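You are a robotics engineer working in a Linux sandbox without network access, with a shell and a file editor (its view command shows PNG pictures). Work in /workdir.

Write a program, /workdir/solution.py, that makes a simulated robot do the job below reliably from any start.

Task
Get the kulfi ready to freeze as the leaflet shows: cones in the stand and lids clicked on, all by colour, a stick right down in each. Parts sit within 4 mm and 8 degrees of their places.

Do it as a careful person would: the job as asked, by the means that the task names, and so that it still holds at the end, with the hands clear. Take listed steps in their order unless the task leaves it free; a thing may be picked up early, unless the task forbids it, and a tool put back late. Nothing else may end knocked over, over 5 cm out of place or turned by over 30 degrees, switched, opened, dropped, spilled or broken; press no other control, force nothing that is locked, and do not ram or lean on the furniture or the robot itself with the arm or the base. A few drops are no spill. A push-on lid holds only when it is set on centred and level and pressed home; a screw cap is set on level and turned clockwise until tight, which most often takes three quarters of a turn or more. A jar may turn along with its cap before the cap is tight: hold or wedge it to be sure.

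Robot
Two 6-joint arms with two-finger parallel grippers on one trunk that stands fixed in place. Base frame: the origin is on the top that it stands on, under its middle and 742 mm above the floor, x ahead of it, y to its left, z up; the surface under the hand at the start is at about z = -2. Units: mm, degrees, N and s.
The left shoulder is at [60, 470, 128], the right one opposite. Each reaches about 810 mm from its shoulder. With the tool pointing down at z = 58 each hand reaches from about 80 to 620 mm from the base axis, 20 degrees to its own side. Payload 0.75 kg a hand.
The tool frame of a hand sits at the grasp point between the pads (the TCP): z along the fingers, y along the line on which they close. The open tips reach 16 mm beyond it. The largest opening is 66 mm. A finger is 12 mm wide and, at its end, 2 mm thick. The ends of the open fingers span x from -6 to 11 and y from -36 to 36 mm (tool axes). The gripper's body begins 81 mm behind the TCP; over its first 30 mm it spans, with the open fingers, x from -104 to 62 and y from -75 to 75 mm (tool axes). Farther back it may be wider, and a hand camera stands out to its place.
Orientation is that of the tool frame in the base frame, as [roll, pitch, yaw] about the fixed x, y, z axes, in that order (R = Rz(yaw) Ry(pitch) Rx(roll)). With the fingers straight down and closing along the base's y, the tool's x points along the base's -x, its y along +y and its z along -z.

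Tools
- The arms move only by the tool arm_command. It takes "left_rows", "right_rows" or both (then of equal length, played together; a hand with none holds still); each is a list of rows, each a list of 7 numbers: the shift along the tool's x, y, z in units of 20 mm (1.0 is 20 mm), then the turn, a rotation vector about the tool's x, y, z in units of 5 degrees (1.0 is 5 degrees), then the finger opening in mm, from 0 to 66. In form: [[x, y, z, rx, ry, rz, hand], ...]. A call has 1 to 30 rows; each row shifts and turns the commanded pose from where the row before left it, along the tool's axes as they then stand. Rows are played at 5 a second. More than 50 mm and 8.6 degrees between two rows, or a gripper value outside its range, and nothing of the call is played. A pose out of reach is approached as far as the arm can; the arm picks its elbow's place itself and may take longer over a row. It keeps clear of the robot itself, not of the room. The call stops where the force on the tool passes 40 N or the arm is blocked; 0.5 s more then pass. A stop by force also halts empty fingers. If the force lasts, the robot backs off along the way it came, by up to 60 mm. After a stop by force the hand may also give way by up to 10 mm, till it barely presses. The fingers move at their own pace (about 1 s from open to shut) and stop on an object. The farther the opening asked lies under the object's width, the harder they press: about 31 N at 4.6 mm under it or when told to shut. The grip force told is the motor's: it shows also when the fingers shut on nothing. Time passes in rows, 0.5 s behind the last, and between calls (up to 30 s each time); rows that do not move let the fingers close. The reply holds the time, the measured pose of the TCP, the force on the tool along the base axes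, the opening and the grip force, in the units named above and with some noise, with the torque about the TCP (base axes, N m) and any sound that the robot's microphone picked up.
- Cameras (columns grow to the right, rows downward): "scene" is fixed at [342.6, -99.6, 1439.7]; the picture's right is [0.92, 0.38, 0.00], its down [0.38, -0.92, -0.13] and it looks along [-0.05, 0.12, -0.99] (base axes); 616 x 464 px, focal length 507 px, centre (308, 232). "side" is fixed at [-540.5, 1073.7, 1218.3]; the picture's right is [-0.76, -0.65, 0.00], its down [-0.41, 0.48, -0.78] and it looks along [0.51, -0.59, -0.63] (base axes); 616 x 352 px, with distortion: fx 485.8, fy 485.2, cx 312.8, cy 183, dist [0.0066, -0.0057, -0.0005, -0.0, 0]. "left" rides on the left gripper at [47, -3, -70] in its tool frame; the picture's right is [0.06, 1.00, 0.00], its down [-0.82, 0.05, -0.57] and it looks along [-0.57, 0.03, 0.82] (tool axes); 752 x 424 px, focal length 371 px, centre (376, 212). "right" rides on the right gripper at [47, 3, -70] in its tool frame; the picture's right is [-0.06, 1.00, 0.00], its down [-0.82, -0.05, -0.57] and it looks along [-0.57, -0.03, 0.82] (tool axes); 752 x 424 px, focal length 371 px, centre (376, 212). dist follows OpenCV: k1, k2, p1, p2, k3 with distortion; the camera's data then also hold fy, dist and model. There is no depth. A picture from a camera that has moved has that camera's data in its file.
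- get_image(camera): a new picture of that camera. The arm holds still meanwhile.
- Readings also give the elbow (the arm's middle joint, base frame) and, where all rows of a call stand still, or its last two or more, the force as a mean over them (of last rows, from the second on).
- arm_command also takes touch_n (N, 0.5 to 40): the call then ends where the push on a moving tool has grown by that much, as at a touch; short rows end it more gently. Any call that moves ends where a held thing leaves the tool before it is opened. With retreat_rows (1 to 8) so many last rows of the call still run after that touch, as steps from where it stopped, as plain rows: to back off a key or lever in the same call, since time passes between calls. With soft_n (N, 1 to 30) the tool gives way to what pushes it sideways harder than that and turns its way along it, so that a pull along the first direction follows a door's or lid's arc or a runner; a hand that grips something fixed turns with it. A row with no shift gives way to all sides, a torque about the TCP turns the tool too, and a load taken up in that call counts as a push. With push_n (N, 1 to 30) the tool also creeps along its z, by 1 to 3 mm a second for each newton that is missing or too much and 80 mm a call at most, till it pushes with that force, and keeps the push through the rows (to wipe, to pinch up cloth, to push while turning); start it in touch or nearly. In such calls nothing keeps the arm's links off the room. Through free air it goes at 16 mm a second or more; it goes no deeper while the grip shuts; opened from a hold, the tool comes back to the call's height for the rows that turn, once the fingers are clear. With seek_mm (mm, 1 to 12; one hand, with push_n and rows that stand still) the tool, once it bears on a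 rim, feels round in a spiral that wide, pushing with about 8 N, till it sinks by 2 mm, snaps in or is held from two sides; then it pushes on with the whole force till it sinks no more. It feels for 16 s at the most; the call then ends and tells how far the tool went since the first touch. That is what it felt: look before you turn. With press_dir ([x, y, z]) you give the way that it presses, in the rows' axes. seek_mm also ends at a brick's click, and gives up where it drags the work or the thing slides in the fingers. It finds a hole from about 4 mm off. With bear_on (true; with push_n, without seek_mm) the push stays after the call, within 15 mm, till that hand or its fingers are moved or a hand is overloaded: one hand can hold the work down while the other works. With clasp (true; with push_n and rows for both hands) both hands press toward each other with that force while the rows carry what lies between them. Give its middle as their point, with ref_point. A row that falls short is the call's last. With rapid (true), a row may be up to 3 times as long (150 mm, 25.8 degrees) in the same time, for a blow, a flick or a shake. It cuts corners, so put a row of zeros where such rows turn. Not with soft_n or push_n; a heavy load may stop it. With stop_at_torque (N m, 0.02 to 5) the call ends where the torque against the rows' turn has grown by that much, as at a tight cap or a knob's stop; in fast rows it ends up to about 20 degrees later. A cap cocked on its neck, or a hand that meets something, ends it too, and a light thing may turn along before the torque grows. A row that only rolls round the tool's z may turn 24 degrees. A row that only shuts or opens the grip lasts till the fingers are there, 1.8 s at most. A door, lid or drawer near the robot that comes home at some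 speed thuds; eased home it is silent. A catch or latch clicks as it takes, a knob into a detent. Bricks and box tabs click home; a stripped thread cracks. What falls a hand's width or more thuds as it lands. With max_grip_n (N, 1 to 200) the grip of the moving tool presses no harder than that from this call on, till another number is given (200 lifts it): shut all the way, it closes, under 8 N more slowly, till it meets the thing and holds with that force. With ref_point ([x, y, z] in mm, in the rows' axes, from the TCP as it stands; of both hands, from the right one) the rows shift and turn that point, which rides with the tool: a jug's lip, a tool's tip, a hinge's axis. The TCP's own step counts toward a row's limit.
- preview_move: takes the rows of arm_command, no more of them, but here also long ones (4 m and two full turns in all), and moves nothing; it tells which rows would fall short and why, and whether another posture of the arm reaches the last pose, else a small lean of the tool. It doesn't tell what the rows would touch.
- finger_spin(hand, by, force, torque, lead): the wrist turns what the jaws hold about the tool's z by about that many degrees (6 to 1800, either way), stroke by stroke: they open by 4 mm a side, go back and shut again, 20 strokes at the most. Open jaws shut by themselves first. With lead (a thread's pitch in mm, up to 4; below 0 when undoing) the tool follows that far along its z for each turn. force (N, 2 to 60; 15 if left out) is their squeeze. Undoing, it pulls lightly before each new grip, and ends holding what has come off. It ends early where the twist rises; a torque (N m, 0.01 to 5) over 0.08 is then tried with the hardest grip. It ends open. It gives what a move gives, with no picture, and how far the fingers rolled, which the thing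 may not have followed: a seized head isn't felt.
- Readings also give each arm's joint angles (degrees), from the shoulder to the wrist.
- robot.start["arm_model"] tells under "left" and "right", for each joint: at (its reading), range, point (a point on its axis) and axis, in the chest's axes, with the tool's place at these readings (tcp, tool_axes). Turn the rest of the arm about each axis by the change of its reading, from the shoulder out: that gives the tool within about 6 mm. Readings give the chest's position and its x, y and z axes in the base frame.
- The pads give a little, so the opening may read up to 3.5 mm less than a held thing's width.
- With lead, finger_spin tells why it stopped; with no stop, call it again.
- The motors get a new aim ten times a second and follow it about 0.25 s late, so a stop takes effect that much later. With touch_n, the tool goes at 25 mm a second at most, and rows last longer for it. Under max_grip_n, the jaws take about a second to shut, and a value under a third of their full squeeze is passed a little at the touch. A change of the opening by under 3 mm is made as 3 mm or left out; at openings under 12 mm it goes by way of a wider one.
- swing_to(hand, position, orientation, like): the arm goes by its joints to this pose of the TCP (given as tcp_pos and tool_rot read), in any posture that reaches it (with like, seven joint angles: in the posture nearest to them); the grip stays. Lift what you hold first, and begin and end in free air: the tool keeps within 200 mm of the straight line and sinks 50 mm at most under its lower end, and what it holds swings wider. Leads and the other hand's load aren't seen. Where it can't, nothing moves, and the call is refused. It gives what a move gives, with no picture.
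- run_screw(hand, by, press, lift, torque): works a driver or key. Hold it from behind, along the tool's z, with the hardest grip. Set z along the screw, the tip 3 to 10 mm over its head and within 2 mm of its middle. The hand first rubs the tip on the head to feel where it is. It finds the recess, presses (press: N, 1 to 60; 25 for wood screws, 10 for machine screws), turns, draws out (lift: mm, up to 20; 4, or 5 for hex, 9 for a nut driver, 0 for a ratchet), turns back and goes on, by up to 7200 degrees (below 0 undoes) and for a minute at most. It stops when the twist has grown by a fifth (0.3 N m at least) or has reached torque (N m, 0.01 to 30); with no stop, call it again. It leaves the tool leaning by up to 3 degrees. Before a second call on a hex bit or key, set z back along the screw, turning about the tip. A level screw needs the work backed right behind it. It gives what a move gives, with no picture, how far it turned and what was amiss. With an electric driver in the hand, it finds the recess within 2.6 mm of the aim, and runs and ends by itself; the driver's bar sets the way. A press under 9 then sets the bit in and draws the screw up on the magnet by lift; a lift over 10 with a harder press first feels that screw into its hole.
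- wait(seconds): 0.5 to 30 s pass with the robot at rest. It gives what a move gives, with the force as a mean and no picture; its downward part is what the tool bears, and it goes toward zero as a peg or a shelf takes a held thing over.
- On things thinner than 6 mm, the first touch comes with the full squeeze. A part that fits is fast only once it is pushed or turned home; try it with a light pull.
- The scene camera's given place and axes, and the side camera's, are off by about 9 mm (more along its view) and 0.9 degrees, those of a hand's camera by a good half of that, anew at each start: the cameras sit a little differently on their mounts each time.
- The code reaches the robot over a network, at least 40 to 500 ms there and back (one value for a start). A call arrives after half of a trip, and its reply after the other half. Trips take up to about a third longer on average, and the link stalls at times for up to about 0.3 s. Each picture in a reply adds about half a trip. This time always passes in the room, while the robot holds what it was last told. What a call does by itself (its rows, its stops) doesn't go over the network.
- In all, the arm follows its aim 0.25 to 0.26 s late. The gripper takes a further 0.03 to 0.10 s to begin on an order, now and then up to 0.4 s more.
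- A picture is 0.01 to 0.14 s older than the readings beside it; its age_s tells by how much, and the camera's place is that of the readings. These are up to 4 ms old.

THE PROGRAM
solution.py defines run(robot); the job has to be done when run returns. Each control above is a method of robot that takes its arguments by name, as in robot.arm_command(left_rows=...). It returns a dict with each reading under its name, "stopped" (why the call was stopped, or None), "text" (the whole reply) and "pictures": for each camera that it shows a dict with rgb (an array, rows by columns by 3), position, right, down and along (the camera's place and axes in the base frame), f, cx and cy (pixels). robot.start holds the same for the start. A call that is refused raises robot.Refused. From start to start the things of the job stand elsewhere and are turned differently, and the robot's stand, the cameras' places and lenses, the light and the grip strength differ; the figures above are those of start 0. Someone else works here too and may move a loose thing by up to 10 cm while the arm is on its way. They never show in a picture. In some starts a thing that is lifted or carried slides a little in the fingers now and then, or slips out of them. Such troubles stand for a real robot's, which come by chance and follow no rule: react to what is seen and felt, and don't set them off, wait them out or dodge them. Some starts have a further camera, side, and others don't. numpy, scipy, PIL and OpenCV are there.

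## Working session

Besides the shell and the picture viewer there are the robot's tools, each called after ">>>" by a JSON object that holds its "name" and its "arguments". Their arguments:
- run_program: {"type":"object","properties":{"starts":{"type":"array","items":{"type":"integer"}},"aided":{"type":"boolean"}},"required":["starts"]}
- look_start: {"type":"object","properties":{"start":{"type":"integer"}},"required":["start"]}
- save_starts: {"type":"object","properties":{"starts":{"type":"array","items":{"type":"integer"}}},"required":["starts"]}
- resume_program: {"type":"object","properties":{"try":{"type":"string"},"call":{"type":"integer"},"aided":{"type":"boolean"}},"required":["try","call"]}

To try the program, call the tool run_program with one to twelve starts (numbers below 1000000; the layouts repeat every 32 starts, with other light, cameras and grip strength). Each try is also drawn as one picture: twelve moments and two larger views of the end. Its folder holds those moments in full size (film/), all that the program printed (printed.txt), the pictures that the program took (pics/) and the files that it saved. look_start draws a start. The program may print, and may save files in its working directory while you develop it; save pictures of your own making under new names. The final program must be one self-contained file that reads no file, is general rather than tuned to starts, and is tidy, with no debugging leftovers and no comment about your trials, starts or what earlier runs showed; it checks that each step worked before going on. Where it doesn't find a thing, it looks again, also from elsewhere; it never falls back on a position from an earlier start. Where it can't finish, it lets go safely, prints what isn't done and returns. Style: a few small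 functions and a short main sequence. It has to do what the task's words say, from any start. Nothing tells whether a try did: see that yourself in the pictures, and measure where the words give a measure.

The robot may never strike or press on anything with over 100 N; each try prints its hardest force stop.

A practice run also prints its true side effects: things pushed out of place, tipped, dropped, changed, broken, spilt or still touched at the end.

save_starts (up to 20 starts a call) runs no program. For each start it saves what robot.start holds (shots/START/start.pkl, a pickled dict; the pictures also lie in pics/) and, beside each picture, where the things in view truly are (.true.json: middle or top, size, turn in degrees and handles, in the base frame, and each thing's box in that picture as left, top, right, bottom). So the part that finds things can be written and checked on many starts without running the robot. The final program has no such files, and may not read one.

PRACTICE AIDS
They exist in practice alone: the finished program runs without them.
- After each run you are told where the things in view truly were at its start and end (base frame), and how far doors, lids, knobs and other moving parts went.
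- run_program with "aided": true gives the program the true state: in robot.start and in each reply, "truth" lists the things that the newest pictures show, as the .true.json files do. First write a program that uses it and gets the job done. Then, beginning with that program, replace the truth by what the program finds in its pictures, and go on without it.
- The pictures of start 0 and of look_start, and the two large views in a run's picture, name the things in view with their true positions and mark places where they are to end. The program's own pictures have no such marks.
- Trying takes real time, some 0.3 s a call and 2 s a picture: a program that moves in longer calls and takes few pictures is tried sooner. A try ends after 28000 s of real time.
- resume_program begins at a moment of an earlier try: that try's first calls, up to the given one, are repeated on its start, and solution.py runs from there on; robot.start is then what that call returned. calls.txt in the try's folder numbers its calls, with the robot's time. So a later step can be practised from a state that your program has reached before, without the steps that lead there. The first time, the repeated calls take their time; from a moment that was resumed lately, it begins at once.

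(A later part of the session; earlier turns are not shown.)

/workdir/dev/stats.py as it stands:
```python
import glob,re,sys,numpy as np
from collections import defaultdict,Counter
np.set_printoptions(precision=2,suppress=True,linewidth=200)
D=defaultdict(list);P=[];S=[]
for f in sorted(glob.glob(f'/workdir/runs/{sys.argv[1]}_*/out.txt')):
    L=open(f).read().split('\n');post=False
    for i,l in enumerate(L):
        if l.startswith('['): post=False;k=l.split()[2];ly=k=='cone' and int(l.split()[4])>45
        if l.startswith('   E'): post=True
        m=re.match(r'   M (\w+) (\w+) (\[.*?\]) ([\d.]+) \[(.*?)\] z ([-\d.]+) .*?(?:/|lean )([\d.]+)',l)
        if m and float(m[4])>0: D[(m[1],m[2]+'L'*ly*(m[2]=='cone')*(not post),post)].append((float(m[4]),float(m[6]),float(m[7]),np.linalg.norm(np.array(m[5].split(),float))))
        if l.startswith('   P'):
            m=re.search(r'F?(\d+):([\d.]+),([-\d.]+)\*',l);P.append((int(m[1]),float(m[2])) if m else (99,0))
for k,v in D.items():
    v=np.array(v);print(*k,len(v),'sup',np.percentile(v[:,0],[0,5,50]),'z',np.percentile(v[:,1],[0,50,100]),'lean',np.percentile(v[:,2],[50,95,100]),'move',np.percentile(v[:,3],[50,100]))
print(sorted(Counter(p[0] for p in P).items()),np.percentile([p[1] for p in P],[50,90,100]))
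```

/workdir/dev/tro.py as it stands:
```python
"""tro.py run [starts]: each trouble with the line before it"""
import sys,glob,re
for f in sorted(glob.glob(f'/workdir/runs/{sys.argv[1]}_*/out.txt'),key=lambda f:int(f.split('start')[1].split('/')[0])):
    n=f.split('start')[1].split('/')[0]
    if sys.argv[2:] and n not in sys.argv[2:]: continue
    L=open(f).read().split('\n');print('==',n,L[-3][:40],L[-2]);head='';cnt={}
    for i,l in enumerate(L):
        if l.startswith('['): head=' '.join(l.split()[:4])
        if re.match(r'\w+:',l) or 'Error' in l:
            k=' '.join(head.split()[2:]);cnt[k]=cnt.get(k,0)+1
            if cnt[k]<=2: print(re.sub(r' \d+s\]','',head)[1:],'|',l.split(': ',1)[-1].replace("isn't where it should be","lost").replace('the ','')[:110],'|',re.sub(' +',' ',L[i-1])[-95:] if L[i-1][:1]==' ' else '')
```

>>> {"name": "run_program", "arguments": {"starts": [16,17,18,20,21,23,24,25,26,27,28,29], "aided": true}}

```text
start 16: the program ran to its end; ended at 1799 s after 807 calls; force stops 0; side effects: none; picture: runs/017_start16/film.png
truly, at the start (base frame, mm): kulfi stand middle [268.0, -12.0, 21.0], turned -102.0 degrees; blue kulfi cone middle [424.0, 295.0, 47.0], turned 171.0 degrees; kulfi stick middle [223.0, -383.0, 72.0], turned -90.0 degrees; green kulfi cone middle [169.0, 331.0, 47.0], turned 124.0 degrees; kulfi stick middle [273.0, -383.0, 72.0], turned -90.0 degrees; orange kulfi cone middle [395.0, 189.0, 47.0], turned -158.0 degrees; kulfi stick middle [323.0, -383.0, 72.0], turned -90.0 degrees; pink kulfi cone middle [277.0, 250.0, 47.0], turned 16.0 degrees; kulfi stick middle [373.0, -384.0, 72.0], turned -90.0 degrees; brown kulfi cone middle [208.0, 177.0, 47.0], turned 105.0 degrees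; kulfi stick middle [423.0, -384.0, 72.0], turned -90.0 degrees; blue kulfi lid middle [209.0, -228.0, 16.0], turned 67.0 degrees; green kulfi lid middle [368.0, -309.0, 16.0], turned -90.0 degrees; orange kulfi lid middle [446.0, -289.0, 16.0], turned 100.0 degrees; pink kulfi lid middle [278.0, -308.0, 16.0], turned -90.0 degrees; brown kulfi lid middle [324.0, -233.0, 16.0], turned -90.0 degrees
truly, at the end (base frame, mm): kulfi stand middle [268.0, -12.0, 21.0], turned -102.0 degrees; blue kulfi cone middle [313.0, 58.0, 44.0], turned 127.0 degrees; kulfi stick middle [298.0, -20.0, 73.0], turned 168.0 degrees; green kulfi cone middle [298.0, -19.0, 44.0], turned -130.0 degrees; kulfi stick middle [313.0, 57.0, 73.0], turned 161.0 degrees; orange kulfi cone middle [281.0, -94.0, 44.0], turned 175.0 degrees; kulfi stick middle [226.0, -44.0, 73.0], turned 72.0 degrees; pink kulfi cone middle [242.0, 34.0, 44.0], turned -10.0 degrees; kulfi stick middle [242.0, 34.0, 73.0], turned -31.0 degrees; brown kulfi cone middle [227.0, -44.0, 44.0], turned 68.0 degrees; kulfi stick middle [281.0, -94.0, 73.0], turned -41.0 degrees; blue kulfi lid middle [313.0, 58.0, 84.0], turned -102.0 degrees; green kulfi lid middle [298.0, -19.0, 84.0], turned 172.0 degrees; orange kulfi lid middle [281.0, -94.0, 84.0], turned 137.0 degrees; pink kulfi lid middle [242.0, 34.0, 84.0], turned 57.0 degrees; brown kulfi lid middle [227.0, -44.0, 84.0], turned -26.0 degrees
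The kulfi is ready to freeze.
[807 1799s] cpu 193 real 2412

start 17: the program ran to its end; ended at 3422 s after 1399 calls; force stops 3, the hardest at 56 N; side effects: none; picture: runs/017_start17/film.png
truly, at the start (base frame, mm): kulfi stand middle [361.0, -42.0, 24.0], turned -12.0 degrees; blue kulfi cone middle [401.0, 318.0, 50.0], turned -86.0 degrees; kulfi stick middle [305.0, -404.0, 75.0], turned -83.0 degrees; green kulfi cone middle [133.0, 256.0, 40.0], turned 12.0 degrees; kulfi stick middle [355.0, -398.0, 75.0], turned -83.0 degrees; orange kulfi cone middle [473.0, 83.0, 14.0], turned 11.0 degrees; kulfi stick middle [404.0, -392.0, 75.0], turned -83.0 degrees; pink kulfi cone middle [350.0, 200.0, 50.0], turned -92.0 degrees; kulfi stick middle [454.0, -386.0, 75.0], turned -83.0 degrees; brown kulfi cone middle [170.0, 88.0, 40.0], turned -42.0 degrees; kulfi stick middle [504.0, -380.0, 75.0], turned -83.0 degrees; blue kulfi lid middle [192.0, -257.0, 8.0], turned 158.0 degrees; green kulfi lid middle [436.0, -338.0, 18.0], turned 156.0 degrees; orange kulfi lid middle [495.0, -215.0, 18.0], turned 123.0 degrees; pink kulfi lid middle [351.0, -323.0, 18.0], turned -83.0 degrees; brown kulfi lid middle [387.0, -243.0, 18.0], turned -83.0 degrees
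truly, at the end (base frame, mm): kulfi stand middle [361.0, -42.0, 24.0], turned -12.0 degrees; blue kulfi cone middle [291.0, 3.0, 47.0], turned -102.0 degrees; kulfi stick middle [368.0, -12.0, 76.0], turned -67.0 degrees; green kulfi cone middle [367.0, -11.0, 47.0], turned -178.0 degrees; kulfi stick middle [317.0, -69.0, 76.0], turned -157.0 degrees; orange kulfi cone middle [444.0, -28.0, 47.0], turned -64.0 degrees; kulfi stick middle [292.0, 4.0, 76.0], turned -24.0 degrees; pink kulfi cone middle [317.0, -68.0, 47.0], turned -114.0 degrees; kulfi stick middle [391.0, -85.0, 76.0], turned -50.0 degrees; brown kulfi cone middle [391.0, -84.0, 47.0], turned 83.0 degrees; kulfi stick middle [444.0, -29.0, 76.0], turned -41.0 degrees; blue kulfi lid middle [291.0, 3.0, 87.0], turned 69.0 degrees; green kulfi lid middle [367.0, -11.0, 87.0], turned 10.0 degrees; orange kulfi lid middle [444.0, -28.0, 87.0], turned 143.0 degrees; pink kulfi lid middle [317.0, -68.0, 87.0], turned 130.0 degrees; brown kulfi lid middle [391.0, -84.0, 87.0], turned -166.0 degrees
The kulfi is ready to freeze.
[1399 3422s] cpu 1179 real 5072

start 18: the program ran to its end; ended at 1814 s after 736 calls; force stops 0; side effects: none; picture: runs/017_start18/film.png
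truly, at the start (base frame, mm): kulfi stand middle [325.0, -59.0, 19.0], turned -29.0 degrees; blue kulfi cone middle [542.0, 276.0, 44.0], turned -100.0 degrees; kulfi stick middle [229.0, -389.0, 69.0], turned -96.0 degrees; green kulfi cone middle [283.0, 303.0, 44.0], turned 151.0 degrees; kulfi stick middle [279.0, -394.0, 69.0], turned -96.0 degrees; orange kulfi cone middle [500.0, 114.0, 44.0], turned 102.0 degrees; kulfi stick middle [329.0, -399.0, 69.0], turned -96.0 degrees; pink kulfi cone middle [394.0, 232.0, 44.0], turned -102.0 degrees; kulfi stick middle [379.0, -405.0, 69.0], turned -96.0 degrees; brown kulfi cone middle [212.0, 248.0, 8.0], turned -133.0 degrees; kulfi stick middle [428.0, -410.0, 69.0], turned -96.0 degrees; blue kulfi lid middle [215.0, -258.0, 13.0], turned -23.0 degrees; green kulfi lid middle [379.0, -355.0, 13.0], turned 173.0 degrees; orange kulfi lid middle [456.0, -313.0, 13.0], turned -35.0 degrees; pink kulfi lid middle [292.0, -320.0, 13.0], turned -96.0 degrees; brown kulfi lid middle [345.0, -250.0, 13.0], turned -96.0 degrees
truly, at the end (base frame, mm): kulfi stand middle [325.0, -59.0, 19.0], turned -29.0 degrees; blue kulfi cone middle [271.0, 4.0, 41.0], turned -63.0 degrees; kulfi stick middle [408.0, -71.0, 70.0], turned 155.0 degrees; green kulfi cone middle [338.0, -31.0, 41.0], turned 121.0 degrees; kulfi stick middle [341.0, -110.0, 70.0], turned 171.0 degrees; orange kulfi cone middle [408.0, -71.0, 41.0], turned 47.0 degrees; kulfi stick middle [271.0, 4.0, 70.0], turned -177.0 degrees; pink kulfi cone middle [274.0, -70.0, 41.0], turned -140.0 degrees; kulfi stick middle [339.0, -31.0, 70.0], turned -54.0 degrees; brown kulfi cone middle [342.0, -110.0, 41.0], turned 79.0 degrees; kulfi stick middle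 [274.0, -70.0, 70.0], turned -40.0 degrees; blue kulfi lid middle [271.0, 4.0, 82.0], turned -140.0 degrees; green kulfi lid middle [338.0, -31.0, 82.0], turned -68.0 degrees; orange kulfi lid middle [408.0, -71.0, 82.0], turned 137.0 degrees; pink kulfi lid middle [274.0, -70.0, 82.0], turned -81.0 degrees; brown kulfi lid middle [342.0, -110.0, 82.0], turned -91.0 degrees
The kulfi is ready to freeze.
[736 1814s] cpu 164 real 2391

start 20: the program ran to its end; ended at 1695 s after 806 calls; force stops 0; side effects: none; picture: runs/017_start20/film.png
truly, at the start (base frame, mm): kulfi stand middle [325.0, -89.0, 25.0], turned -113.0 degrees; blue kulfi cone middle [415.0, 371.0, 14.0], turned -162.0 degrees; kulfi stick middle [244.0, -461.0, 75.0], turned -86.0 degrees; green kulfi cone middle [188.0, 243.0, 40.0], turned -16.0 degrees; kulfi stick middle [294.0, -458.0, 75.0], turned -86.0 degrees; orange kulfi cone middle [455.0, 92.0, 50.0], turned 68.0 degrees; kulfi stick middle [344.0, -455.0, 75.0], turned -86.0 degrees; pink kulfi cone middle [327.0, 188.0, 50.0], turned 168.0 degrees; kulfi stick middle [394.0, -451.0, 75.0], turned -86.0 degrees; brown kulfi cone middle [180.0, 141.0, 40.0], turned -73.0 degrees; kulfi stick middle [444.0, -448.0, 75.0], turned -86.0 degrees; blue kulfi lid middle [245.0, -311.0, 19.0], turned -86.0 degrees; green kulfi lid middle [384.0, -377.0, 19.0], turned -86.0 degrees; orange kulfi lid middle [492.0, -351.0, 15.0], turned -106.0 degrees; pink kulfi lid middle [294.0, -383.0, 19.0], turned -86.0 degrees; brown kulfi lid middle [334.0, -305.0, 19.0], turned -86.0 degrees
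truly, at the end (base frame, mm): kulfi stand middle [325.0, -89.0, 25.0], turned -113.0 degrees; blue kulfi cone middle [384.0, -27.0, 47.0], turned -68.0 degrees; kulfi stick middle [384.0, -27.0, 76.0], turned 103.0 degrees; green kulfi cone middle [352.0, -101.0, 47.0], turned -162.0 degrees; kulfi stick middle [277.0, -111.0, 76.0], turned -39.0 degrees; orange kulfi cone middle [322.0, -173.0, 47.0], turned -24.0 degrees; kulfi stick middle [352.0, -101.0, 76.0], turned -42.0 degrees; pink kulfi cone middle [308.0, -40.0, 47.0], turned 155.0 degrees; kulfi stick middle [308.0, -39.0, 76.0], turned -36.0 degrees; brown kulfi cone middle [277.0, -111.0, 47.0], turned 154.0 degrees; kulfi stick middle [322.0, -173.0, 76.0], turned -33.0 degrees; blue kulfi lid middle [384.0, -27.0, 88.0], turned 60.0 degrees; green kulfi lid middle [352.0, -101.0, 88.0], turned -66.0 degrees; orange kulfi lid middle [322.0, -173.0, 88.0], turned 171.0 degrees; pink kulfi lid middle [308.0, -40.0, 88.0], turned 46.0 degrees; brown kulfi lid middle [277.0, -111.0, 88.0], turned -83.0 degrees
The kulfi is ready to freeze.
[806 1695s] cpu 187 real 2254

start 21: the program ran to its end; ended at 1565 s after 749 calls; force stops 0; side effects: none; picture: runs/017_start21/film.png
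truly, at the start (base frame, mm): kulfi stand middle [283.0, -81.0, 17.0], turned -17.0 degrees; blue kulfi cone middle [456.0, 323.0, 43.0], turned 34.0 degrees; kulfi stick middle [237.0, -418.0, 68.0], turned -90.0 degrees; green kulfi cone middle [225.0, 366.0, 43.0], turned -41.0 degrees; kulfi stick middle [287.0, -418.0, 68.0], turned -90.0 degrees; orange kulfi cone middle [333.0, 75.0, 7.0], turned 121.0 degrees; kulfi stick middle [337.0, -418.0, 68.0], turned -90.0 degrees; pink kulfi cone middle [337.0, 293.0, 43.0], turned 70.0 degrees; kulfi stick middle [387.0, -419.0, 68.0], turned -90.0 degrees; brown kulfi cone middle [186.0, 216.0, 43.0], turned 116.0 degrees; kulfi stick middle [437.0, -419.0, 68.0], turned -90.0 degrees; blue kulfi lid middle [179.0, -277.0, 7.0], turned -55.0 degrees; green kulfi lid middle [384.0, -368.0, 12.0], turned -139.0 degrees; orange kulfi lid middle [467.0, -207.0, 7.0], turned -1.0 degrees; pink kulfi lid middle [292.0, -343.0, 12.0], turned -90.0 degrees; brown kulfi lid middle [333.0, -242.0, 12.0], turned 126.0 degrees
truly, at the end (base frame, mm): kulfi stand middle [283.0, -81.0, 17.0], turned -17.0 degrees; blue kulfi cone middle [217.0, -30.0, 40.0], turned -12.0 degrees; kulfi stick middle [310.0, -126.0, 69.0], turned -176.0 degrees; green kulfi cone middle [292.0, -51.0, 40.0], turned 50.0 degrees; kulfi stick middle [291.0, -51.0, 69.0], turned 171.0 degrees; orange kulfi cone middle [366.0, -76.0, 40.0], turned 124.0 degrees; kulfi stick middle [235.0, -103.0, 69.0], turned 86.0 degrees; pink kulfi cone middle [235.0, -103.0, 40.0], turned 31.0 degrees; kulfi stick middle [218.0, -30.0, 69.0], turned -25.0 degrees; brown kulfi cone middle [311.0, -126.0, 40.0], turned -126.0 degrees; kulfi stick middle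 [366.0, -76.0, 69.0], turned -39.0 degrees; blue kulfi lid middle [217.0, -30.0, 80.0], turned -119.0 degrees; green kulfi lid middle [292.0, -51.0, 80.0], turned -28.0 degrees; orange kulfi lid middle [366.0, -76.0, 80.0], turned -1.0 degrees; pink kulfi lid middle [235.0, -103.0, 80.0], turned -72.0 degrees; brown kulfi lid middle [311.0, -126.0, 80.0], turned 130.0 degrees
The kulfi is ready to freeze.
[749 1565s] cpu 146 real 2058

start 23: the program ran to its end; ended at 1694 s after 797 calls; force stops 0; side effects: none; picture: runs/017_start23/film.png
truly, at the start (base frame, mm): kulfi stand middle [314.0, -112.0, 18.0], turned -89.0 degrees; blue kulfi cone middle [458.0, 289.0, 43.0], turned -134.0 degrees; kulfi stick middle [207.0, -457.0, 68.0], turned -94.0 degrees; green kulfi cone middle [233.0, 383.0, 7.0], turned 163.0 degrees; kulfi stick middle [257.0, -461.0, 68.0], turned -94.0 degrees; orange kulfi cone middle [400.0, 82.0, 43.0], turned 132.0 degrees; kulfi stick middle [307.0, -464.0, 68.0], turned -94.0 degrees; pink kulfi cone middle [304.0, 167.0, 43.0], turned -127.0 degrees; kulfi stick middle [357.0, -468.0, 68.0], turned -94.0 degrees; brown kulfi cone middle [199.0, 148.0, 43.0], turned 173.0 degrees; kulfi stick middle [407.0, -472.0, 68.0], turned -94.0 degrees; blue kulfi lid middle [172.0, -328.0, 11.0], turned 1.0 degrees; green kulfi lid middle [357.0, -393.0, 12.0], turned -94.0 degrees; orange kulfi lid middle [435.0, -297.0, 12.0], turned -174.0 degrees; pink kulfi lid middle [268.0, -386.0, 12.0], turned -94.0 degrees; brown kulfi lid middle [325.0, -289.0, 12.0], turned -97.0 degrees
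truly, at the end (base frame, mm): kulfi stand middle [314.0, -112.0, 18.0], turned -89.0 degrees; blue kulfi cone middle [342.0, -34.0, 40.0], turned -178.0 degrees; kulfi stick middle [344.0, -113.0, 69.0], turned 90.0 degrees; green kulfi cone middle [344.0, -112.0, 40.0], turned -89.0 degrees; kulfi stick middle [346.0, -189.0, 69.0], turned -91.0 degrees; orange kulfi cone middle [345.0, -189.0, 40.0], turned 48.0 degrees; kulfi stick middle [280.0, -151.0, 69.0], turned -34.0 degrees; pink kulfi cone middle [279.0, -74.0, 40.0], turned -145.0 degrees; kulfi stick middle [279.0, -74.0, 69.0], turned -8.0 degrees; brown kulfi cone middle [280.0, -152.0, 40.0], turned 31.0 degrees; kulfi stick middle [342.0, -34.0, 69.0], turned -25.0 degrees; blue kulfi lid middle [342.0, -34.0, 81.0], turned -57.0 degrees; green kulfi lid middle [344.0, -112.0, 81.0], turned -127.0 degrees; orange kulfi lid middle [345.0, -189.0, 81.0], turned 149.0 degrees; pink kulfi lid middle [279.0, -74.0, 81.0], turned -125.0 degrees; brown kulfi lid middle [280.0, -152.0, 81.0], turned -84.0 degrees
The kulfi is ready to freeze.
[797 1694s] cpu 181 real 2277

start 24: the program ran to its end; ended at 1785 s after 830 calls; force stops 0; side effects: none; picture: runs/017_start24/film.png
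truly, at the start (base frame, mm): kulfi stand middle [277.0, -122.0, 19.0], turned -10.0 degrees; blue kulfi cone middle [423.0, 284.0, 44.0], turned 95.0 degrees; kulfi stick middle [220.0, -434.0, 69.0], turned -89.0 degrees; green kulfi cone middle [171.0, 311.0, 44.0], turned -2.0 degrees; kulfi stick middle [270.0, -435.0, 69.0], turned -92.0 degrees; orange kulfi cone middle [420.0, 110.0, 44.0], turned -118.0 degrees; kulfi stick middle [320.0, -437.0, 69.0], turned -92.0 degrees; pink kulfi cone middle [302.0, 178.0, 44.0], turned -169.0 degrees; kulfi stick middle [370.0, -438.0, 69.0], turned -92.0 degrees; brown kulfi cone middle [235.0, 37.0, 8.0], turned -176.0 degrees; kulfi stick middle [420.0, -440.0, 69.0], turned -92.0 degrees; blue kulfi lid middle [135.0, -291.0, 3.0], turned 145.0 degrees; green kulfi lid middle [367.0, -363.0, 13.0], turned -92.0 degrees; orange kulfi lid middle [423.0, -267.0, 13.0], turned -95.0 degrees; pink kulfi lid middle [277.0, -360.0, 13.0], turned -92.0 degrees; brown kulfi lid middle [323.0, -269.0, 13.0], turned 110.0 degrees
truly, at the end (base frame, mm): kulfi stand middle [277.0, -122.0, 19.0], turned -10.0 degrees; blue kulfi cone middle [206.0, -79.0, 41.0], turned 44.0 degrees; kulfi stick middle [233.0, -149.0, 70.0], turned -22.0 degrees; green kulfi cone middle [282.0, -92.0, 41.0], turned -146.0 degrees; kulfi stick middle [359.0, -105.0, 70.0], turned -178.0 degrees; orange kulfi cone middle [359.0, -105.0, 41.0], turned -138.0 degrees; kulfi stick middle [311.0, -162.0, 70.0], turned -159.0 degrees; pink kulfi cone middle [233.0, -149.0, 41.0], turned 37.0 degrees; kulfi stick middle [281.0, -92.0, 70.0], turned -25.0 degrees; brown kulfi cone middle [311.0, -163.0, 41.0], turned 134.0 degrees; kulfi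 stick middle [206.0, -79.0, 70.0], turned -19.0 degrees; blue kulfi lid middle [206.0, -79.0, 82.0], turned 162.0 degrees; green kulfi lid middle [282.0, -92.0, 82.0], turned -93.0 degrees; orange kulfi lid middle [359.0, -105.0, 82.0], turned -52.0 degrees; pink kulfi lid middle [233.0, -149.0, 82.0], turned -52.0 degrees; brown kulfi lid middle [311.0, -163.0, 82.0], turned 99.0 degrees
The kulfi is ready to freeze.
[830 1785s] cpu 178 real 2323

start 25: the program ran to its end; ended at 1604 s after 710 calls; force stops 0; side effects: none; picture: runs/017_start25/film.png
truly, at the start (base frame, mm): kulfi stand middle [365.0, 21.0, 19.0], turned -111.0 degrees; blue kulfi cone middle [435.0, 327.0, 45.0], turned -8.0 degrees; kulfi stick middle [278.0, -354.0, 70.0], turned -93.0 degrees; green kulfi cone middle [214.0, 366.0, 45.0], turned 84.0 degrees; kulfi stick middle [328.0, -357.0, 70.0], turned -93.0 degrees; orange kulfi cone middle [438.0, 256.0, 45.0], turned -85.0 degrees; kulfi stick middle [378.0, -360.0, 70.0], turned -93.0 degrees; pink kulfi cone middle [348.0, 277.0, 45.0], turned -26.0 degrees; kulfi stick middle [428.0, -363.0, 70.0], turned -93.0 degrees; brown kulfi cone middle [166.0, 233.0, 35.0], turned -143.0 degrees; blue kulfi lid middle [249.0, -238.0, 14.0], turned -111.0 degrees; green kulfi lid middle [427.0, -307.0, 14.0], turned 162.0 degrees; orange kulfi lid middle [495.0, -172.0, 14.0], turned 10.0 degrees; pink kulfi lid middle [337.0, -282.0, 14.0], turned -93.0 degrees; brown kulfi lid middle [386.0, -210.0, 14.0], turned -93.0 degrees; lid board middle [382.0, -285.0, 13.0], turned -93.0 degrees
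truly, at the end (base frame, mm): kulfi stand middle [365.0, 21.0, 19.0], turned -111.0 degrees; blue kulfi cone middle [420.0, 84.0, 42.0], turned -13.0 degrees; kulfi stick middle [365.0, -64.0, 71.0], turned 156.0 degrees; green kulfi cone middle [393.0, 12.0, 42.0], turned -150.0 degrees; kulfi stick middle [392.0, 11.0, 71.0], turned 167.0 degrees; orange kulfi cone middle [365.0, -63.0, 42.0], turned 113.0 degrees; kulfi stick middle [344.0, 70.0, 71.0], turned 59.0 degrees; pink kulfi cone middle [345.0, 70.0, 42.0], turned -50.0 degrees; kulfi stick middle [319.0, -2.0, 71.0], turned -43.0 degrees; brown kulfi cone middle [318.0, -3.0, 42.0], turned -18.0 degrees; kulfi stick middle [420.0, 84.0, 71.0], turned 50.0 degrees; blue kulfi lid middle [420.0, 84.0, 82.0], turned 62.0 degrees; green kulfi lid middle [393.0, 12.0, 82.0], turned -12.0 degrees; orange kulfi lid middle [365.0, -63.0, 82.0], turned 107.0 degrees; pink kulfi lid middle [345.0, 70.0, 82.0], turned 89.0 degrees; brown kulfi lid middle [318.0, -3.0, 82.0], turned 62.0 degrees
The kulfi is ready to freeze.
[710 1604s] cpu 134 real 2086

start 26: the program ran to its end; ended at 1828 s after 804 calls; force stops 0; side effects: none; picture: runs/017_start26/film.png
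truly, at the start (base frame, mm): kulfi stand middle [302.0, -45.0, 20.0], turned -90.0 degrees; blue kulfi cone middle [404.0, 268.0, 45.0], turned -44.0 degrees; kulfi stick middle [259.0, -416.0, 70.0], turned -85.0 degrees; green kulfi cone middle [184.0, 247.0, 45.0], turned -49.0 degrees; kulfi stick middle [309.0, -412.0, 70.0], turned -85.0 degrees; orange kulfi cone middle [461.0, 80.0, 10.0], turned 14.0 degrees; kulfi stick middle [359.0, -408.0, 70.0], turned -85.0 degrees; pink kulfi cone middle [316.0, 235.0, 45.0], turned -82.0 degrees; kulfi stick middle [409.0, -404.0, 70.0], turned -85.0 degrees; brown kulfi cone middle [193.0, 186.0, 45.0], turned 9.0 degrees; kulfi stick middle [459.0, -400.0, 70.0], turned -85.0 degrees; blue kulfi lid middle [178.0, -323.0, 4.0], turned -135.0 degrees; green kulfi lid middle [398.0, -330.0, 14.0], turned -85.0 degrees; orange kulfi lid middle [465.0, -242.0, 14.0], turned -27.0 degrees; pink kulfi lid middle [308.0, -337.0, 14.0], turned -85.0 degrees; brown kulfi lid middle [347.0, -259.0, 14.0], turned -85.0 degrees
truly, at the end (base frame, mm): kulfi stand middle [302.0, -45.0, 20.0], turned -90.0 degrees; blue kulfi cone middle [333.0, 34.0, 42.0], turned -92.0 degrees; kulfi stick middle [266.0, -6.0, 71.0], turned -159.0 degrees; green kulfi cone middle [333.0, -44.0, 42.0], turned -168.0 degrees; kulfi stick middle [333.0, -122.0, 71.0], turned -160.0 degrees; orange kulfi cone middle [333.0, -122.0, 42.0], turned -32.0 degrees; kulfi stick middle [333.0, 34.0, 71.0], turned 69.0 degrees; pink kulfi cone middle [267.0, -6.0, 42.0], turned -100.0 degrees; kulfi stick middle [333.0, -44.0, 71.0], turned -47.0 degrees; brown kulfi cone middle [267.0, -83.0, 42.0], turned 5.0 degrees; kulfi stick middle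 [267.0, -83.0, 71.0], turned -145.0 degrees; blue kulfi lid middle [333.0, 34.0, 83.0], turned 75.0 degrees; green kulfi lid middle [333.0, -44.0, 83.0], turned 157.0 degrees; orange kulfi lid middle [333.0, -122.0, 83.0], turned -85.0 degrees; pink kulfi lid middle [267.0, -6.0, 83.0], turned -62.0 degrees; brown kulfi lid middle [267.0, -83.0, 83.0], turned -38.0 degrees
The kulfi is ready to freeze.
[804 1827s] cpu 157 real 2353

start 27: the program ran to its end; ended at 1581 s after 704 calls; force stops 0; side effects: none; picture: runs/017_start27/film.png
truly, at the start (base frame, mm): kulfi stand middle [321.0, -92.0, 20.0], turned -97.0 degrees; blue kulfi cone middle [443.0, 349.0, 36.0], turned -10.0 degrees; kulfi stick middle [245.0, -455.0, 71.0], turned -89.0 degrees; green kulfi cone middle [211.0, 299.0, 46.0], turned 119.0 degrees; kulfi stick middle [295.0, -454.0, 71.0], turned -89.0 degrees; orange kulfi cone middle [482.0, 164.0, 46.0], turned -81.0 degrees; kulfi stick middle [345.0, -453.0, 71.0], turned -89.0 degrees; pink kulfi cone middle [371.0, 248.0, 46.0], turned 99.0 degrees; kulfi stick middle [395.0, -452.0, 71.0], turned -89.0 degrees; brown kulfi cone middle [173.0, 155.0, 10.0], turned 64.0 degrees; kulfi stick middle [445.0, -451.0, 71.0], turned -89.0 degrees; blue kulfi lid middle [210.0, -310.0, 15.0], turned 126.0 degrees; green kulfi lid middle [389.0, -377.0, 15.0], turned -89.0 degrees; orange kulfi lid middle [452.0, -239.0, 11.0], turned -121.0 degrees; pink kulfi lid middle [294.0, -392.0, 15.0], turned 123.0 degrees; brown kulfi lid middle [342.0, -303.0, 15.0], turned -89.0 degrees
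truly, at the end (base frame, mm): kulfi stand middle [321.0, -92.0, 20.0], turned -97.0 degrees; blue kulfi cone middle [361.0, -18.0, 43.0], turned -63.0 degrees; kulfi stick middle [280.0, -127.0, 72.0], turned -155.0 degrees; green kulfi cone middle [351.0, -97.0, 43.0], turned -137.0 degrees; kulfi stick middle [291.0, -48.0, 72.0], turned -22.0 degrees; orange kulfi cone middle [341.0, -174.0, 43.0], turned -158.0 degrees; kulfi stick middle [352.0, -98.0, 72.0], turned -36.0 degrees; pink kulfi cone middle [291.0, -48.0, 43.0], turned 65.0 degrees; kulfi stick middle [361.0, -18.0, 72.0], turned -26.0 degrees; brown kulfi cone middle [281.0, -127.0, 43.0], turned 128.0 degrees; kulfi stick middle [341.0, -174.0, 72.0], turned -33.0 degrees; blue kulfi lid middle [361.0, -18.0, 83.0], turned -58.0 degrees; green kulfi lid middle [351.0, -97.0, 83.0], turned -53.0 degrees; orange kulfi lid middle [341.0, -174.0, 83.0], turned -101.0 degrees; pink kulfi lid middle [291.0, -48.0, 83.0], turned 68.0 degrees; brown kulfi lid middle [281.0, -127.0, 83.0], turned -71.0 degrees
The kulfi is ready to freeze.
[704 1581s] cpu 153 real 2117

start 28: the program ran to its end; ended at 1765 s after 773 calls; force stops 0; side effects: none; picture: runs/017_start28/film.png
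truly, at the start (base frame, mm): kulfi stand middle [373.0, -14.0, 20.0], turned -86.0 degrees; blue kulfi cone middle [425.0, 345.0, 46.0], turned -38.0 degrees; kulfi stick middle [295.0, -362.0, 71.0], turned -83.0 degrees; green kulfi cone middle [173.0, 386.0, 46.0], turned 122.0 degrees; kulfi stick middle [345.0, -357.0, 71.0], turned -83.0 degrees; orange kulfi cone middle [420.0, 222.0, 46.0], turned 6.0 degrees; kulfi stick middle [395.0, -351.0, 71.0], turned -83.0 degrees; pink kulfi cone middle [312.0, 262.0, 46.0], turned -97.0 degrees; kulfi stick middle [445.0, -345.0, 71.0], turned -83.0 degrees; brown kulfi cone middle [245.0, 170.0, 46.0], turned -122.0 degrees; kulfi stick middle [494.0, -339.0, 71.0], turned -83.0 degrees; blue kulfi lid middle [229.0, -202.0, 12.0], turned 18.0 degrees; green kulfi lid middle [431.0, -271.0, 14.0], turned -83.0 degrees; orange kulfi lid middle [516.0, -230.0, 14.0], turned -128.0 degrees; pink kulfi lid middle [342.0, -282.0, 14.0], turned -83.0 degrees; brown kulfi lid middle [378.0, -202.0, 14.0], turned -83.0 degrees
truly, at the end (base frame, mm): kulfi stand middle [373.0, -14.0, 20.0], turned -86.0 degrees; blue kulfi cone middle [398.0, 67.0, 43.0], turned -66.0 degrees; kulfi stick middle [403.0, -11.0, 72.0], turned 175.0 degrees; green kulfi cone middle [403.0, -11.0, 43.0], turned -104.0 degrees; kulfi stick middle [407.0, -90.0, 72.0], turned -178.0 degrees; orange kulfi cone middle [408.0, -90.0, 43.0], turned 77.0 degrees; kulfi stick middle [340.0, -55.0, 72.0], turned -179.0 degrees; pink kulfi cone middle [335.0, 23.0, 43.0], turned -111.0 degrees; kulfi stick middle [335.0, 24.0, 72.0], turned -35.0 degrees; brown kulfi cone middle [340.0, -55.0, 43.0], turned -121.0 degrees; kulfi stick middle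 [398.0, 67.0, 72.0], turned -147.0 degrees; blue kulfi lid middle [398.0, 67.0, 83.0], turned -128.0 degrees; green kulfi lid middle [403.0, -11.0, 83.0], turned 112.0 degrees; orange kulfi lid middle [408.0, -90.0, 83.0], turned 173.0 degrees; pink kulfi lid middle [335.0, 23.0, 83.0], turned 78.0 degrees; brown kulfi lid middle [340.0, -55.0, 83.0], turned -136.0 degrees
The kulfi is ready to freeze.
[773 1765s] cpu 135 real 2237

start 29: the program ran to its end; ended at 1601 s after 729 calls; force stops 0; side effects: none; picture: runs/017_start29/film.png
truly, at the start (base frame, mm): kulfi stand middle [353.0, 3.0, 17.0], turned -177.0 degrees; blue kulfi cone middle [440.0, 345.0, 43.0], turned -91.0 degrees; kulfi stick middle [237.0, -340.0, 68.0], turned -89.0 degrees; green kulfi cone middle [165.0, 322.0, 33.0], turned 65.0 degrees; kulfi stick middle [287.0, -340.0, 68.0], turned -89.0 degrees; orange kulfi cone middle [449.0, 251.0, 43.0], turned -132.0 degrees; kulfi stick middle [337.0, -339.0, 68.0], turned -89.0 degrees; pink kulfi cone middle [359.0, 281.0, 43.0], turned -91.0 degrees; kulfi stick middle [387.0, -338.0, 68.0], turned -89.0 degrees; brown kulfi cone middle [199.0, 169.0, 33.0], turned -36.0 degrees; kulfi stick middle [437.0, -337.0, 68.0], turned -89.0 degrees; blue kulfi lid middle [187.0, -250.0, 9.0], turned -20.0 degrees; green kulfi lid middle [381.0, -263.0, 11.0], turned -89.0 degrees; orange kulfi lid middle [432.0, -151.0, 11.0], turned -84.0 degrees; pink kulfi lid middle [291.0, -265.0, 11.0], turned -89.0 degrees; brown kulfi lid middle [334.0, -189.0, 11.0], turned -89.0 degrees
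truly, at the end (base frame, mm): kulfi stand middle [353.0, 3.0, 17.0], turned -177.0 degrees; blue kulfi cone middle [433.0, -22.0, 40.0], turned -115.0 degrees; kulfi stick middle [312.0, 36.0, 69.0], turned 163.0 degrees; green kulfi cone middle [354.0, -28.0, 40.0], turned -155.0 degrees; kulfi stick middle [277.0, -31.0, 69.0], turned 166.0 degrees; orange kulfi cone middle [277.0, -32.0, 40.0], turned -165.0 degrees; kulfi stick middle [354.0, -28.0, 69.0], turned 165.0 degrees; pink kulfi cone middle [392.0, 40.0, 40.0], turned -112.0 degrees; kulfi stick middle [433.0, -22.0, 69.0], turned 67.0 degrees; brown kulfi cone middle [312.0, 36.0, 40.0], turned -31.0 degrees; kulfi stick middle [391.0, 41.0, 69.0], turned -166.0 degrees; blue kulfi lid middle [433.0, -22.0, 80.0], turned -122.0 degrees; green kulfi lid middle [354.0, -28.0, 80.0], turned 31.0 degrees; orange kulfi lid middle [277.0, -32.0, 80.0], turned -56.0 degrees; pink kulfi lid middle [392.0, 40.0, 80.0], turned 118.0 degrees; brown kulfi lid middle [312.0, 36.0, 80.0], turned 70.0 degrees
The kulfi is ready to freeze.
[729 1601s] cpu 147 real 2146
```

```bash
cd /workdir && python dev/tro.py 017 && python dev/stats.py 017 && cat runs/017_start17/out.txt | cut -c1-200 | head -90
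```

```text
== 16 The kulfi is ready to freeze. [807 1799s] cpu 193 real 2412
189 cone brown | left arm fell short: stopped in row 10 (left hand): held thing left tool; commanded pose is now measured one |  pick cone [196] 0.81 [ 0.3 -0.2 0.3] z -44.0 d[0.4 0.5 0.5] tilt 0/0.2 br miss[ 0.5 -0.5 -0. ]
227 found cone | brown cone lost | 
516 lid brown | brown lid lost |  M pick lid [522] 0 [0. 0. 0.] z -42.9 d[ 24.6 -63.6 -0.1] tilt 0/1.2 br
545 found lid | brown lid lost | 
== 17 The kulfi is ready to freeze. [1399 3422s] cpu 1179 real 5072
225 cone orange | left arm fell short: stopped in row 2 (left hand): held thing left tool; commanded pose is now measured one |  M pick cone [232] 0.51 [-0.1 0.4 0.8] z -44.1 d[0.5 1.2 1.7] tilt 84/82.8 or miss[0.4 0.8 1.5]
263 found cone | orange cone lost | 
269 cone orange | left arm fell short: stopped in row 11 (left hand): force on tool passed its limit at 54 N (readings are from  |  M measure_hold cone [302] 0.58 [ 0. 0. -0.1] z 9.2 d[ 0.7 -0.9 3.2] tilt 71/68.4 or
361 found cone | orange cone lost | 
== 18 The kulfi is ready to freeze. [736 1814s] cpu 164 real 2391
== 20 The kulfi is ready to freeze. [806 1695s] cpu 187 real 2254
299 cone blue | left arm fell short: stopped in row 2 (left hand): held thing left tool; commanded pose is now measured one |  M measure_hold cone [326] 0.56 [ 0.7 1.7 -0.6] z 2.0 d[-4.2 -3.1 5.8] tilt 70/61.7 bl
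353 found cone | blue cone lost | 
559 lid orange | orange lid lost |  M pick lid [565] 0 [0. 0. 0.] z -45.4 d[ 14.8 -58.2 -3.1] tilt 12/16.2 or
588 found lid | orange lid lost | 
== 21 The kulfi is ready to freeze. [749 1565s] cpu 146 real 2058
224 cone orange | it isn't in its place yet |  M locate cone [259, 261] 0.85 [-0.2 0.1 -2.1] z -56.0 d[1. 0.8 2.5] tilt 0/0.4 or
== 23 The kulfi is ready to freeze. [797 1694s] cpu 181 real 2277
226 cone green | it isn't in its place yet |  M locate cone [267, 269] 0.89 [ 0.5 -0.1 -0.4] z -54.2 d[ 1.2 1. -0.3] tilt 0/0.3 gr
459 lid green | green lid lost |  M pick lid [466] 0 [0. 0. 0.] z -42.6 d[-71.4 38.5 -1.4] tilt 0/0.7 gr
489 found lid | green lid lost | 
683 stick green | it has shifted in hand |  M measure_hold stick [698, 700] 0.9 [ 0.5 -0.5 1.6] z 75.3 d[-0.5 -0.3 -0.8] tilt 0/0.3 ku
== 24 The kulfi is ready to freeze. [830 1785s] cpu 178 real 2323
 | right arm finds no clear way | 
201 cone brown | it isn't in its place yet |  M locate cone [226, 228] 0.75 [ 0.7 -0.5 -2.5] z -55.7 d[ 0.2 -0.2 1.2] tilt 0/0.4 br
583 lid brown | it isn't in its place yet |  M locate lid [612, 614] 0.87 [-0.1 1.8 5.4] z 30.4 d[-0. -0.5 -1.3] tilt 10/8.1 br
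== 25 The kulfi is ready to freeze. [710 1604s] cpu 134 real 2086
== 26 The kulfi is ready to freeze. [804 1827s] cpu 157 real 2353
155 cone orange | it isn't in its place yet |  M locate cone [179, 181] 0.86 [ 0.7 0.4 -1.2] z -56.2 d[-1.4 0.1 1.7] tilt 0/0.0 or
415 lid pink | pink lid lost |  M pick lid [423] 0 [0. 0. 0.] z -43.2 d[40.3 79. -0.8] tilt 0/0.4 br
446 found lid | pink lid lost | 
723 stick brown | it has shifted in hand |  M measure_hold stick [738, 740] 0.89 [0.7 2.2 1.9] z 71.9 d[ 0.8 -0.7 -0.4] tilt 0/0.1 ku
== 27 The kulfi is ready to freeze. [704 1581s] cpu 153 real 2117
== 28 The kulfi is ready to freeze. [773 1765s] cpu 135 real 2237
220 cone green | it isn't in its place yet |  M locate cone [258, 260] 0.84 [-0. -0.9 0.8] z -46.0 d[ 1.1 0.1 -0.4] tilt 4/3.6 gr
371 lid blue | it is caught on its way in |  20:0.8,21.5 12:1.0,9.9 6:0.7,4.8 3:0.9,1.5 2:0.4,4.8 -6:1.1,-5.7 -12:2.6,-5.2
== 29 The kulfi is ready to freeze. [729 1601s] cpu 147 real 2146
locate cone False 61 sup [0.28 0.48 0.83] z [-57.1 -44.9  57.3] lean [ 0.3  3.5 12.5] move [1.37 5.99]
pick cone False 58 sup [0.59 0.63 0.76] z [-56.6 -44.9 -43. ] lean [ 0.4   0.97 12.4 ] move [0.78 3.15]
line_up ring False 62 sup [0.79 0.8  0.89] z [-0.4 -0.3  0.4] lean [0.1 0.3 0.4] move [0.57 2.91]
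measure_hold cone False 58 sup [0.36 0.75 0.85] z [20.1 24.6 30.4] lean [0.7  2.03 4.1 ] move [1.08 4.48]
locate cone True 61 sup [0.75 0.79 0.87] z [-48.5 -47.2 -46. ] lean [0.5 1.3 3.6] move [1.3  3.97]
locate coneL False 17 sup [0.61 0.63 0.74] z [-56.2 -44.9 -32.5] lean [83.7  86.76 94.2 ] move [1.81 9.17]
pick coneL False 12 sup [0.51 0.51 0.54] z [-44.5 -42.9 -32.1] lean [84.1  88.96 93.8 ] move [1.39 1.98]
measure_hold coneL False 30 sup [0.56 0.57 0.8 ] z [-43.6 -18.3  27.4] lean [41.65 67.86 72.7 ] move [ 1.78 10.25]
locate lid False 66 sup [0.13 0.77 0.85] z [-54.7 -43.3  28.6] lean [ 0.75 17.02 22.9 ] move [1.15 3.43]
pick lid False 61 sup [0.66 0.72 0.81] z [-54.2 -43.1  29.2] lean [ 0.7 17.3 23.4] move [0.61 1.47]
line_up cone False 62 sup [0.55 0.63 0.74] z [-48.6  -47.35 -46.2 ] lean [0.5  1.29 1.5 ] move [0.66 1.82]
measure_hold lid False 62 sup [0.7  0.73 0.81] z [58.  61.5 66.5] lean [0.9 1.6 1.9] move [1.68 4.17]
locate lid True 61 sup [0.74 0.76 0.81] z [26.3 27.  30.4] lean [0.6 1.2 8.1] move [2.6 6.1]
locate stick False 60 sup [0.72 0.77 0.84] z [-45.9  -43.85 -41.7 ] lean [0.3 0.7 0.7] move [1.76 9.45]
pick stick False 60 sup [0.65 0.69 0.81] z [-46.3 -43.8 -42. ] lean [0.3 0.6 0.7] move [0.6  3.14]
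line_up lid False 62 sup [0.74 0.77 0.82] z [24.9 25.9 26.7] lean [0.4 0.8 1. ] move [1.46 3.16]
measure_hold stick False 62 sup [0.82 0.87 0.9 ] z [68.5 74.5 77.9] lean [0.4 1.1 2. ] move [1.76 5.68]
locate stick True 60 sup [0.79 0.8  0.85] z [-43.9  -42.85 -41.9 ] lean [0.2 0.5 1. ] move [1.48 4.85]
[(12, 26), (20, 27), (28, 6), (34, 1)] [0.7  2.01 3.8 ]
[63 147s] cal 28 [0.27 0.32 0.19 0.25 0.16 0.09] [0.92 0.94 0.95]
[93 237s] found cone br0.85/br gr0.83/gr pi0.78/pi bl0.77/bl or0.63/or
[123 324s] found lid br0.83/br pi0.83/pi gr0.74/gr bl0.83/bl or0.80/or
[151 388s] found stick bl0.73 pi0.79 gr0.84 br0.75 or0.82
[151 388s] cone brown 0 [172.  91.  66.]
   M locate cone [154, 156] 0.84 [ 0.7 -0.3  0.8] z -56.2 d[1.  1.5 2.7] tilt 0/0.0 br
   M pick cone [158] 0.77 [-0.7  1.2  0.6] z -55.5 d[1.4 0.4 2. ] tilt 0/0.7 br miss[-0.3 -0.2 -0.2]
   M line_up ring [165, 167] 0.89 [ 0.2 -0.2 -0.3] z -0.3 lean 0.1
   M measure_hold cone [169] 0.72 [-0.1  0.4  0.4] z 24.6 d[-0.2  1.9  0.9] tilt 0/0.2 br
   E [-58.  36.  57.  -3.  52.   1.] hold [0.1 0.1 7.5] [-35.6   0.2] 38.1
     20:0.6,19.5 12:0.8,11.8 6:0.5,5.8 3:0.6,2.7 2:1.6,2.0 2:0.7,1.0 2:1.4,1.7 2:0.5,3.2 -10:0.1,-10.2 -25:1.0,-25.0 -38:1.1,-38.4 -47:1.3,-47.1
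   M locate cone [186, 188] 0.89 [-0.4  1.   0.1] z -47.3 d[0.2 0.6 0.8] tilt 0/0.5 br
[188 458s] cone pink 0 [352. 204.  77.]
   M locate cone [191, 193] 0.84 [1.1 0.4 0.4] z -45.6 d[0.2 0.5 2.1] tilt 0/0.7 pi
   M pick cone [195] 0.72 [-0.4 -0.1  0.8] z -44.8 d[0.6 0.7 1.3] tilt 0/0.9 pi miss[ 0.1  0.7 -0.2]
   M line_up ring [202, 204] 0.84 [ 0.3 -0.8 -0.3] z -0.3 lean 0.2
   M measure_hold cone [206] 0.82 [ 0.2 -0.2 -0.7] z 25.1 d[-0.1  1.1  1.5] tilt 1/1.1 pi
   E [-65.  32.  60.   1.  64.  -7.] hold [-0.   0.1  8.7] [-25.7   0.7] 40.0
     20:0.3,20.4 12:0.9,12.7 6:1.0,6.3 3:1.3,3.0 2:1.3,1.7 2:0.8,1.3 2:0.6,1.4 2:0.2,0.5 -10:1.1,-10.6 -25:0.2,-23.1 -38:1.2,-36.6 -47:1.1,-46.4
   M locate cone [223, 225] 0.87 [-0.7  0.8  0.4] z -46.6 d[0.6 0.1 0.1] tilt 0/0.2 pi
[225 527s] cone orange 83 [489.  62.  17.]
   M locate cone [228, 230] 0.68 [-0.3 -0.3 -0. ] z -44.9 d[0.5 1.6 2.6] tilt 84/82.8 or
   M pick cone [232] 0.51 [-0.1  0.4  0.8] z -44.1 d[0.5 1.2 1.7] tilt 84/82.8 or miss[0.4 0.8 1.5]
fit_part: the left arm fell short: stopped in row 2 (left hand): the held thing left the tool; the commanded pose is now the measured one
[246 571s] cone orange 86 [109. 123.  83.]
   M locate cone [249, 251] 0 [0. 0. 0.] z 25.4 d[ 34.8 110.9 -39.2] tilt 0/86.2 gr
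[263 610s] found cone or0.73/or
fit_part: the orange cone isn't where it should be
[269 618s] cone orange 84 [179.  98.  17.]
   M locate cone [272, 274] 0.73 [-1.2  1.  -1. ] z -44.6 d[1.9 0.7 3.2] tilt 84/84.1 or
   M pick cone [277] 0.53 [ 1.7 -0.2  1. ] z -43.5 d[0.1 1.  2.2] tilt 84/84.2 or miss[-0.4 -0.1 -0.1]
   M measure_hold cone [287] 0.56 [0.7 0.7 3.6] z -3.5 d[-1.3 -2.8  5.1] tilt 64/58.2 or
   M measure_hold cone [292] 0.6 [-1.4 -1.   0.5] z 8.3 d[ 0.8 -1.3  3.2] tilt 70/67.2 or
   M measure_hold cone [297] 0.58 [-0.1  0.   0.1] z 7.1 d[ 0.7 -0.7  3.6] tilt 69/66.0 or
   M measure_hold cone [302] 0.58 [ 0.   0.  -0.1] z 9.2 d[ 0.7 -0.9  3.2] tilt 71/68.4 or
fit_part: the left arm fell short: stopped in row 11 (left hand): the force on the tool passed its limit at 54 N (the readings are from after the stop); the commanded pose is now the measured one
[310 696s] cone orange 2 [624. 285. 176.]
fit_part: the left arm fell short: stopped in row 17 (left hand): the force on the tool passed its limit at 56 N (the readings are from after the stop); the commanded pose is now the measured one
[319 712s] cone orange 10 [314. 296. 232.]
fit_part: the left arm fell short: stopped in row 16 (left hand): the force on the tool passed its limit at 52 N (the readings are from after the stop); the commanded pose is now the measured one
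[326 725s] cone orange 2 [603. 305. 172.]
   M line_up ring [329, 331] 0.8 [ 0.7 -2.8  0.4] z 0.4 lean 0.3
   M measure_hold cone [333] 0.36 [0. 0. 0.] z 20.1 d[-7.  21.1 12.4] tilt 42/0.7 or
fit_part: the orange cone isn't where it should be
[338 747s] cone orange 1 [447. -25. 209.]
   M locate cone [345, 347] 0 [0. 0. 0.] z -54.4 d[ -8.2  21.7 -19.1] tilt 95/0.1 or
[361 801s] found cone or0.65/or
fit_part: the orange cone isn't where it should be
[367 810s] cone orange 95 [ 72. 139.  16.]
   M locate cone [370, 373] 0.7 [-0.6  0.  -0.9] z -32.5 d[1.9 2.  4.6] tilt 95/94.2 or
   M pick cone [376] 0.52 [-0.   1.4  0.9] z -32.1 d[1.9 0.8 3.9] tilt 95/93.8 or miss[0.8 0.5 0.1]
   M measure_hold cone [387] 0.74 [-9.   0.   4.3] z -33.4 d[0.6 1.2 2.3] tilt 7/7.3 or
   M locate cone [394, 396] 0.83 [-1.7 -0.4  9. ] z -45.1 d[0.6 1.4 1.6] tilt 0/0.1 or
fit_part: it isn't in its place yet
[402 889s] cone orange 0 [148. 121.  78.]
   M locate cone [405, 407] 0.8 [-0.1  0.7  1.3] z -43.8 d[0.6 0.7 0.3] tilt 0/0.2 or
   M pick cone [410] 0.72 [ 0.2 -0.2 -0.6] z -44.4 d[0.3 1.1 0.9] tilt 0/0.6 or miss[-0.3  0.4  0.7]
   M line_up ring [418, 420] 0.92 [-0.1  2.5 -0.3] z 0.0 lean 0.0
   M measure_hold cone [422] 0.81 [ 0.  -0.1 -0.5] z 24.2 d[-0.   0.4  1.3] tilt 1/0.7 or
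   E [-52.  37.  54.  -0.  59.  -4.] hold [ 0.1 -0.1  8.5] [-30.9  -0.5] 40.0
     20:0.6,17.8 12:1.3,11.7 6:0.5,2.9 3:0.9,4.3 2:1.0,1.2 2:1.1,3.2 2:0.5,1.8 -10:0.2,-10.4 -25:0.4,-24.9 -38:0.6,-38.5 -47:1.1,-46.9
   M locate cone [438, 440] 0.86 [-0.3 -0.7  2.5] z -46.6 d[1.7 1.1 0.1] tilt 0/0.4 or
[440 967s] cone green 0 [135. 260.  66.]
   M locate cone [444, 446] 0 [0. 0. 0.] z -57.1 d[-37.9  -3.5   3.6] tilt 0/0.5 gr
[458 1014s] found cone gr0.76/gr
fit_part: the green cone isn't where it should be
[464 1023s] cone green 0 [ 97. 255.  66.]
   M locate cone [467, 469] 0.84 [-0.7  0.3  0.9] z -55.6 d[0.7 1.1 2.1] tilt 0/0.3 gr
   M pick cone [471] 0.76 [-0.4  0.   0. ] z -55.5 d[0.9 1.2 2. ] tilt 0/0.6 gr miss[0.1 0.1 0.2]
   M line_up ring [479, 481] 0.9 [-0.4  0.   0.2] z 0.2 lean 0.1
   M measure_hold cone [483] 0.89 [-0.1  0.2 -0.6] z 25.2 d[0.1 0.6 1.3] tilt 0/0.4 gr
   E [-57.  30.  63.  -1.  67.  -4.] hold [0.4 0.1 8.5] [-20.7   0.2] 40.0
     20:1.3,19.1 12:1.2,9.0 6:0.3,5.8 3:0.1,3.6 -10:0.8,-10.0 -25:0.7,-24.4 -38:0.9,-37.3 -47:0.5,-46.9
   M locate cone [496, 498] 0.89 [-0.6  0.7 -0.3] z -47.1 d[0.6 0.7 0.6] tilt 0/0.4 gr
[498 1092s] cone blue 0 [403. 322.  78.]
   M locate cone [501, 503] 0 [0. 0. 0.] z -44.5 d[-83.6  -0.3   2. ] tilt 21/0.5 bl
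[591 1403s] found cone
fit_part: the blue cone isn't where it should be
[597 1411s] cone blue 0 [403. 322.  78.]
   M locate cone [600, 602] 0 [0. 0. 0.] z -44.5 d[-83.6  -0.3   2. ] tilt 21/0.5 bl
[708 1758s] found cone
fit_part: the blue cone isn't where it should be
[714 1767s] cone blue 0 [403. 322.  78.]
   M locate cone [717, 719] 0 [0. 0. 0.] z -44.5 d[-83.6  -0.3   2. ] tilt 21/0.5 bl
[818 2090s] found cone bl0.56/bl
fit_part: the blue cone isn't where it should be
[824 2099s] cone blue 5 [312. 327.  75.]
   M locate cone [827, 829] 0.37 [0. 0. 0.] z -47.7 d[ 6.7 -3.7  5.3] tilt 21/4.7 bl
[936 2440s] found cone
fit_part: the blue cone isn't where it should be
```

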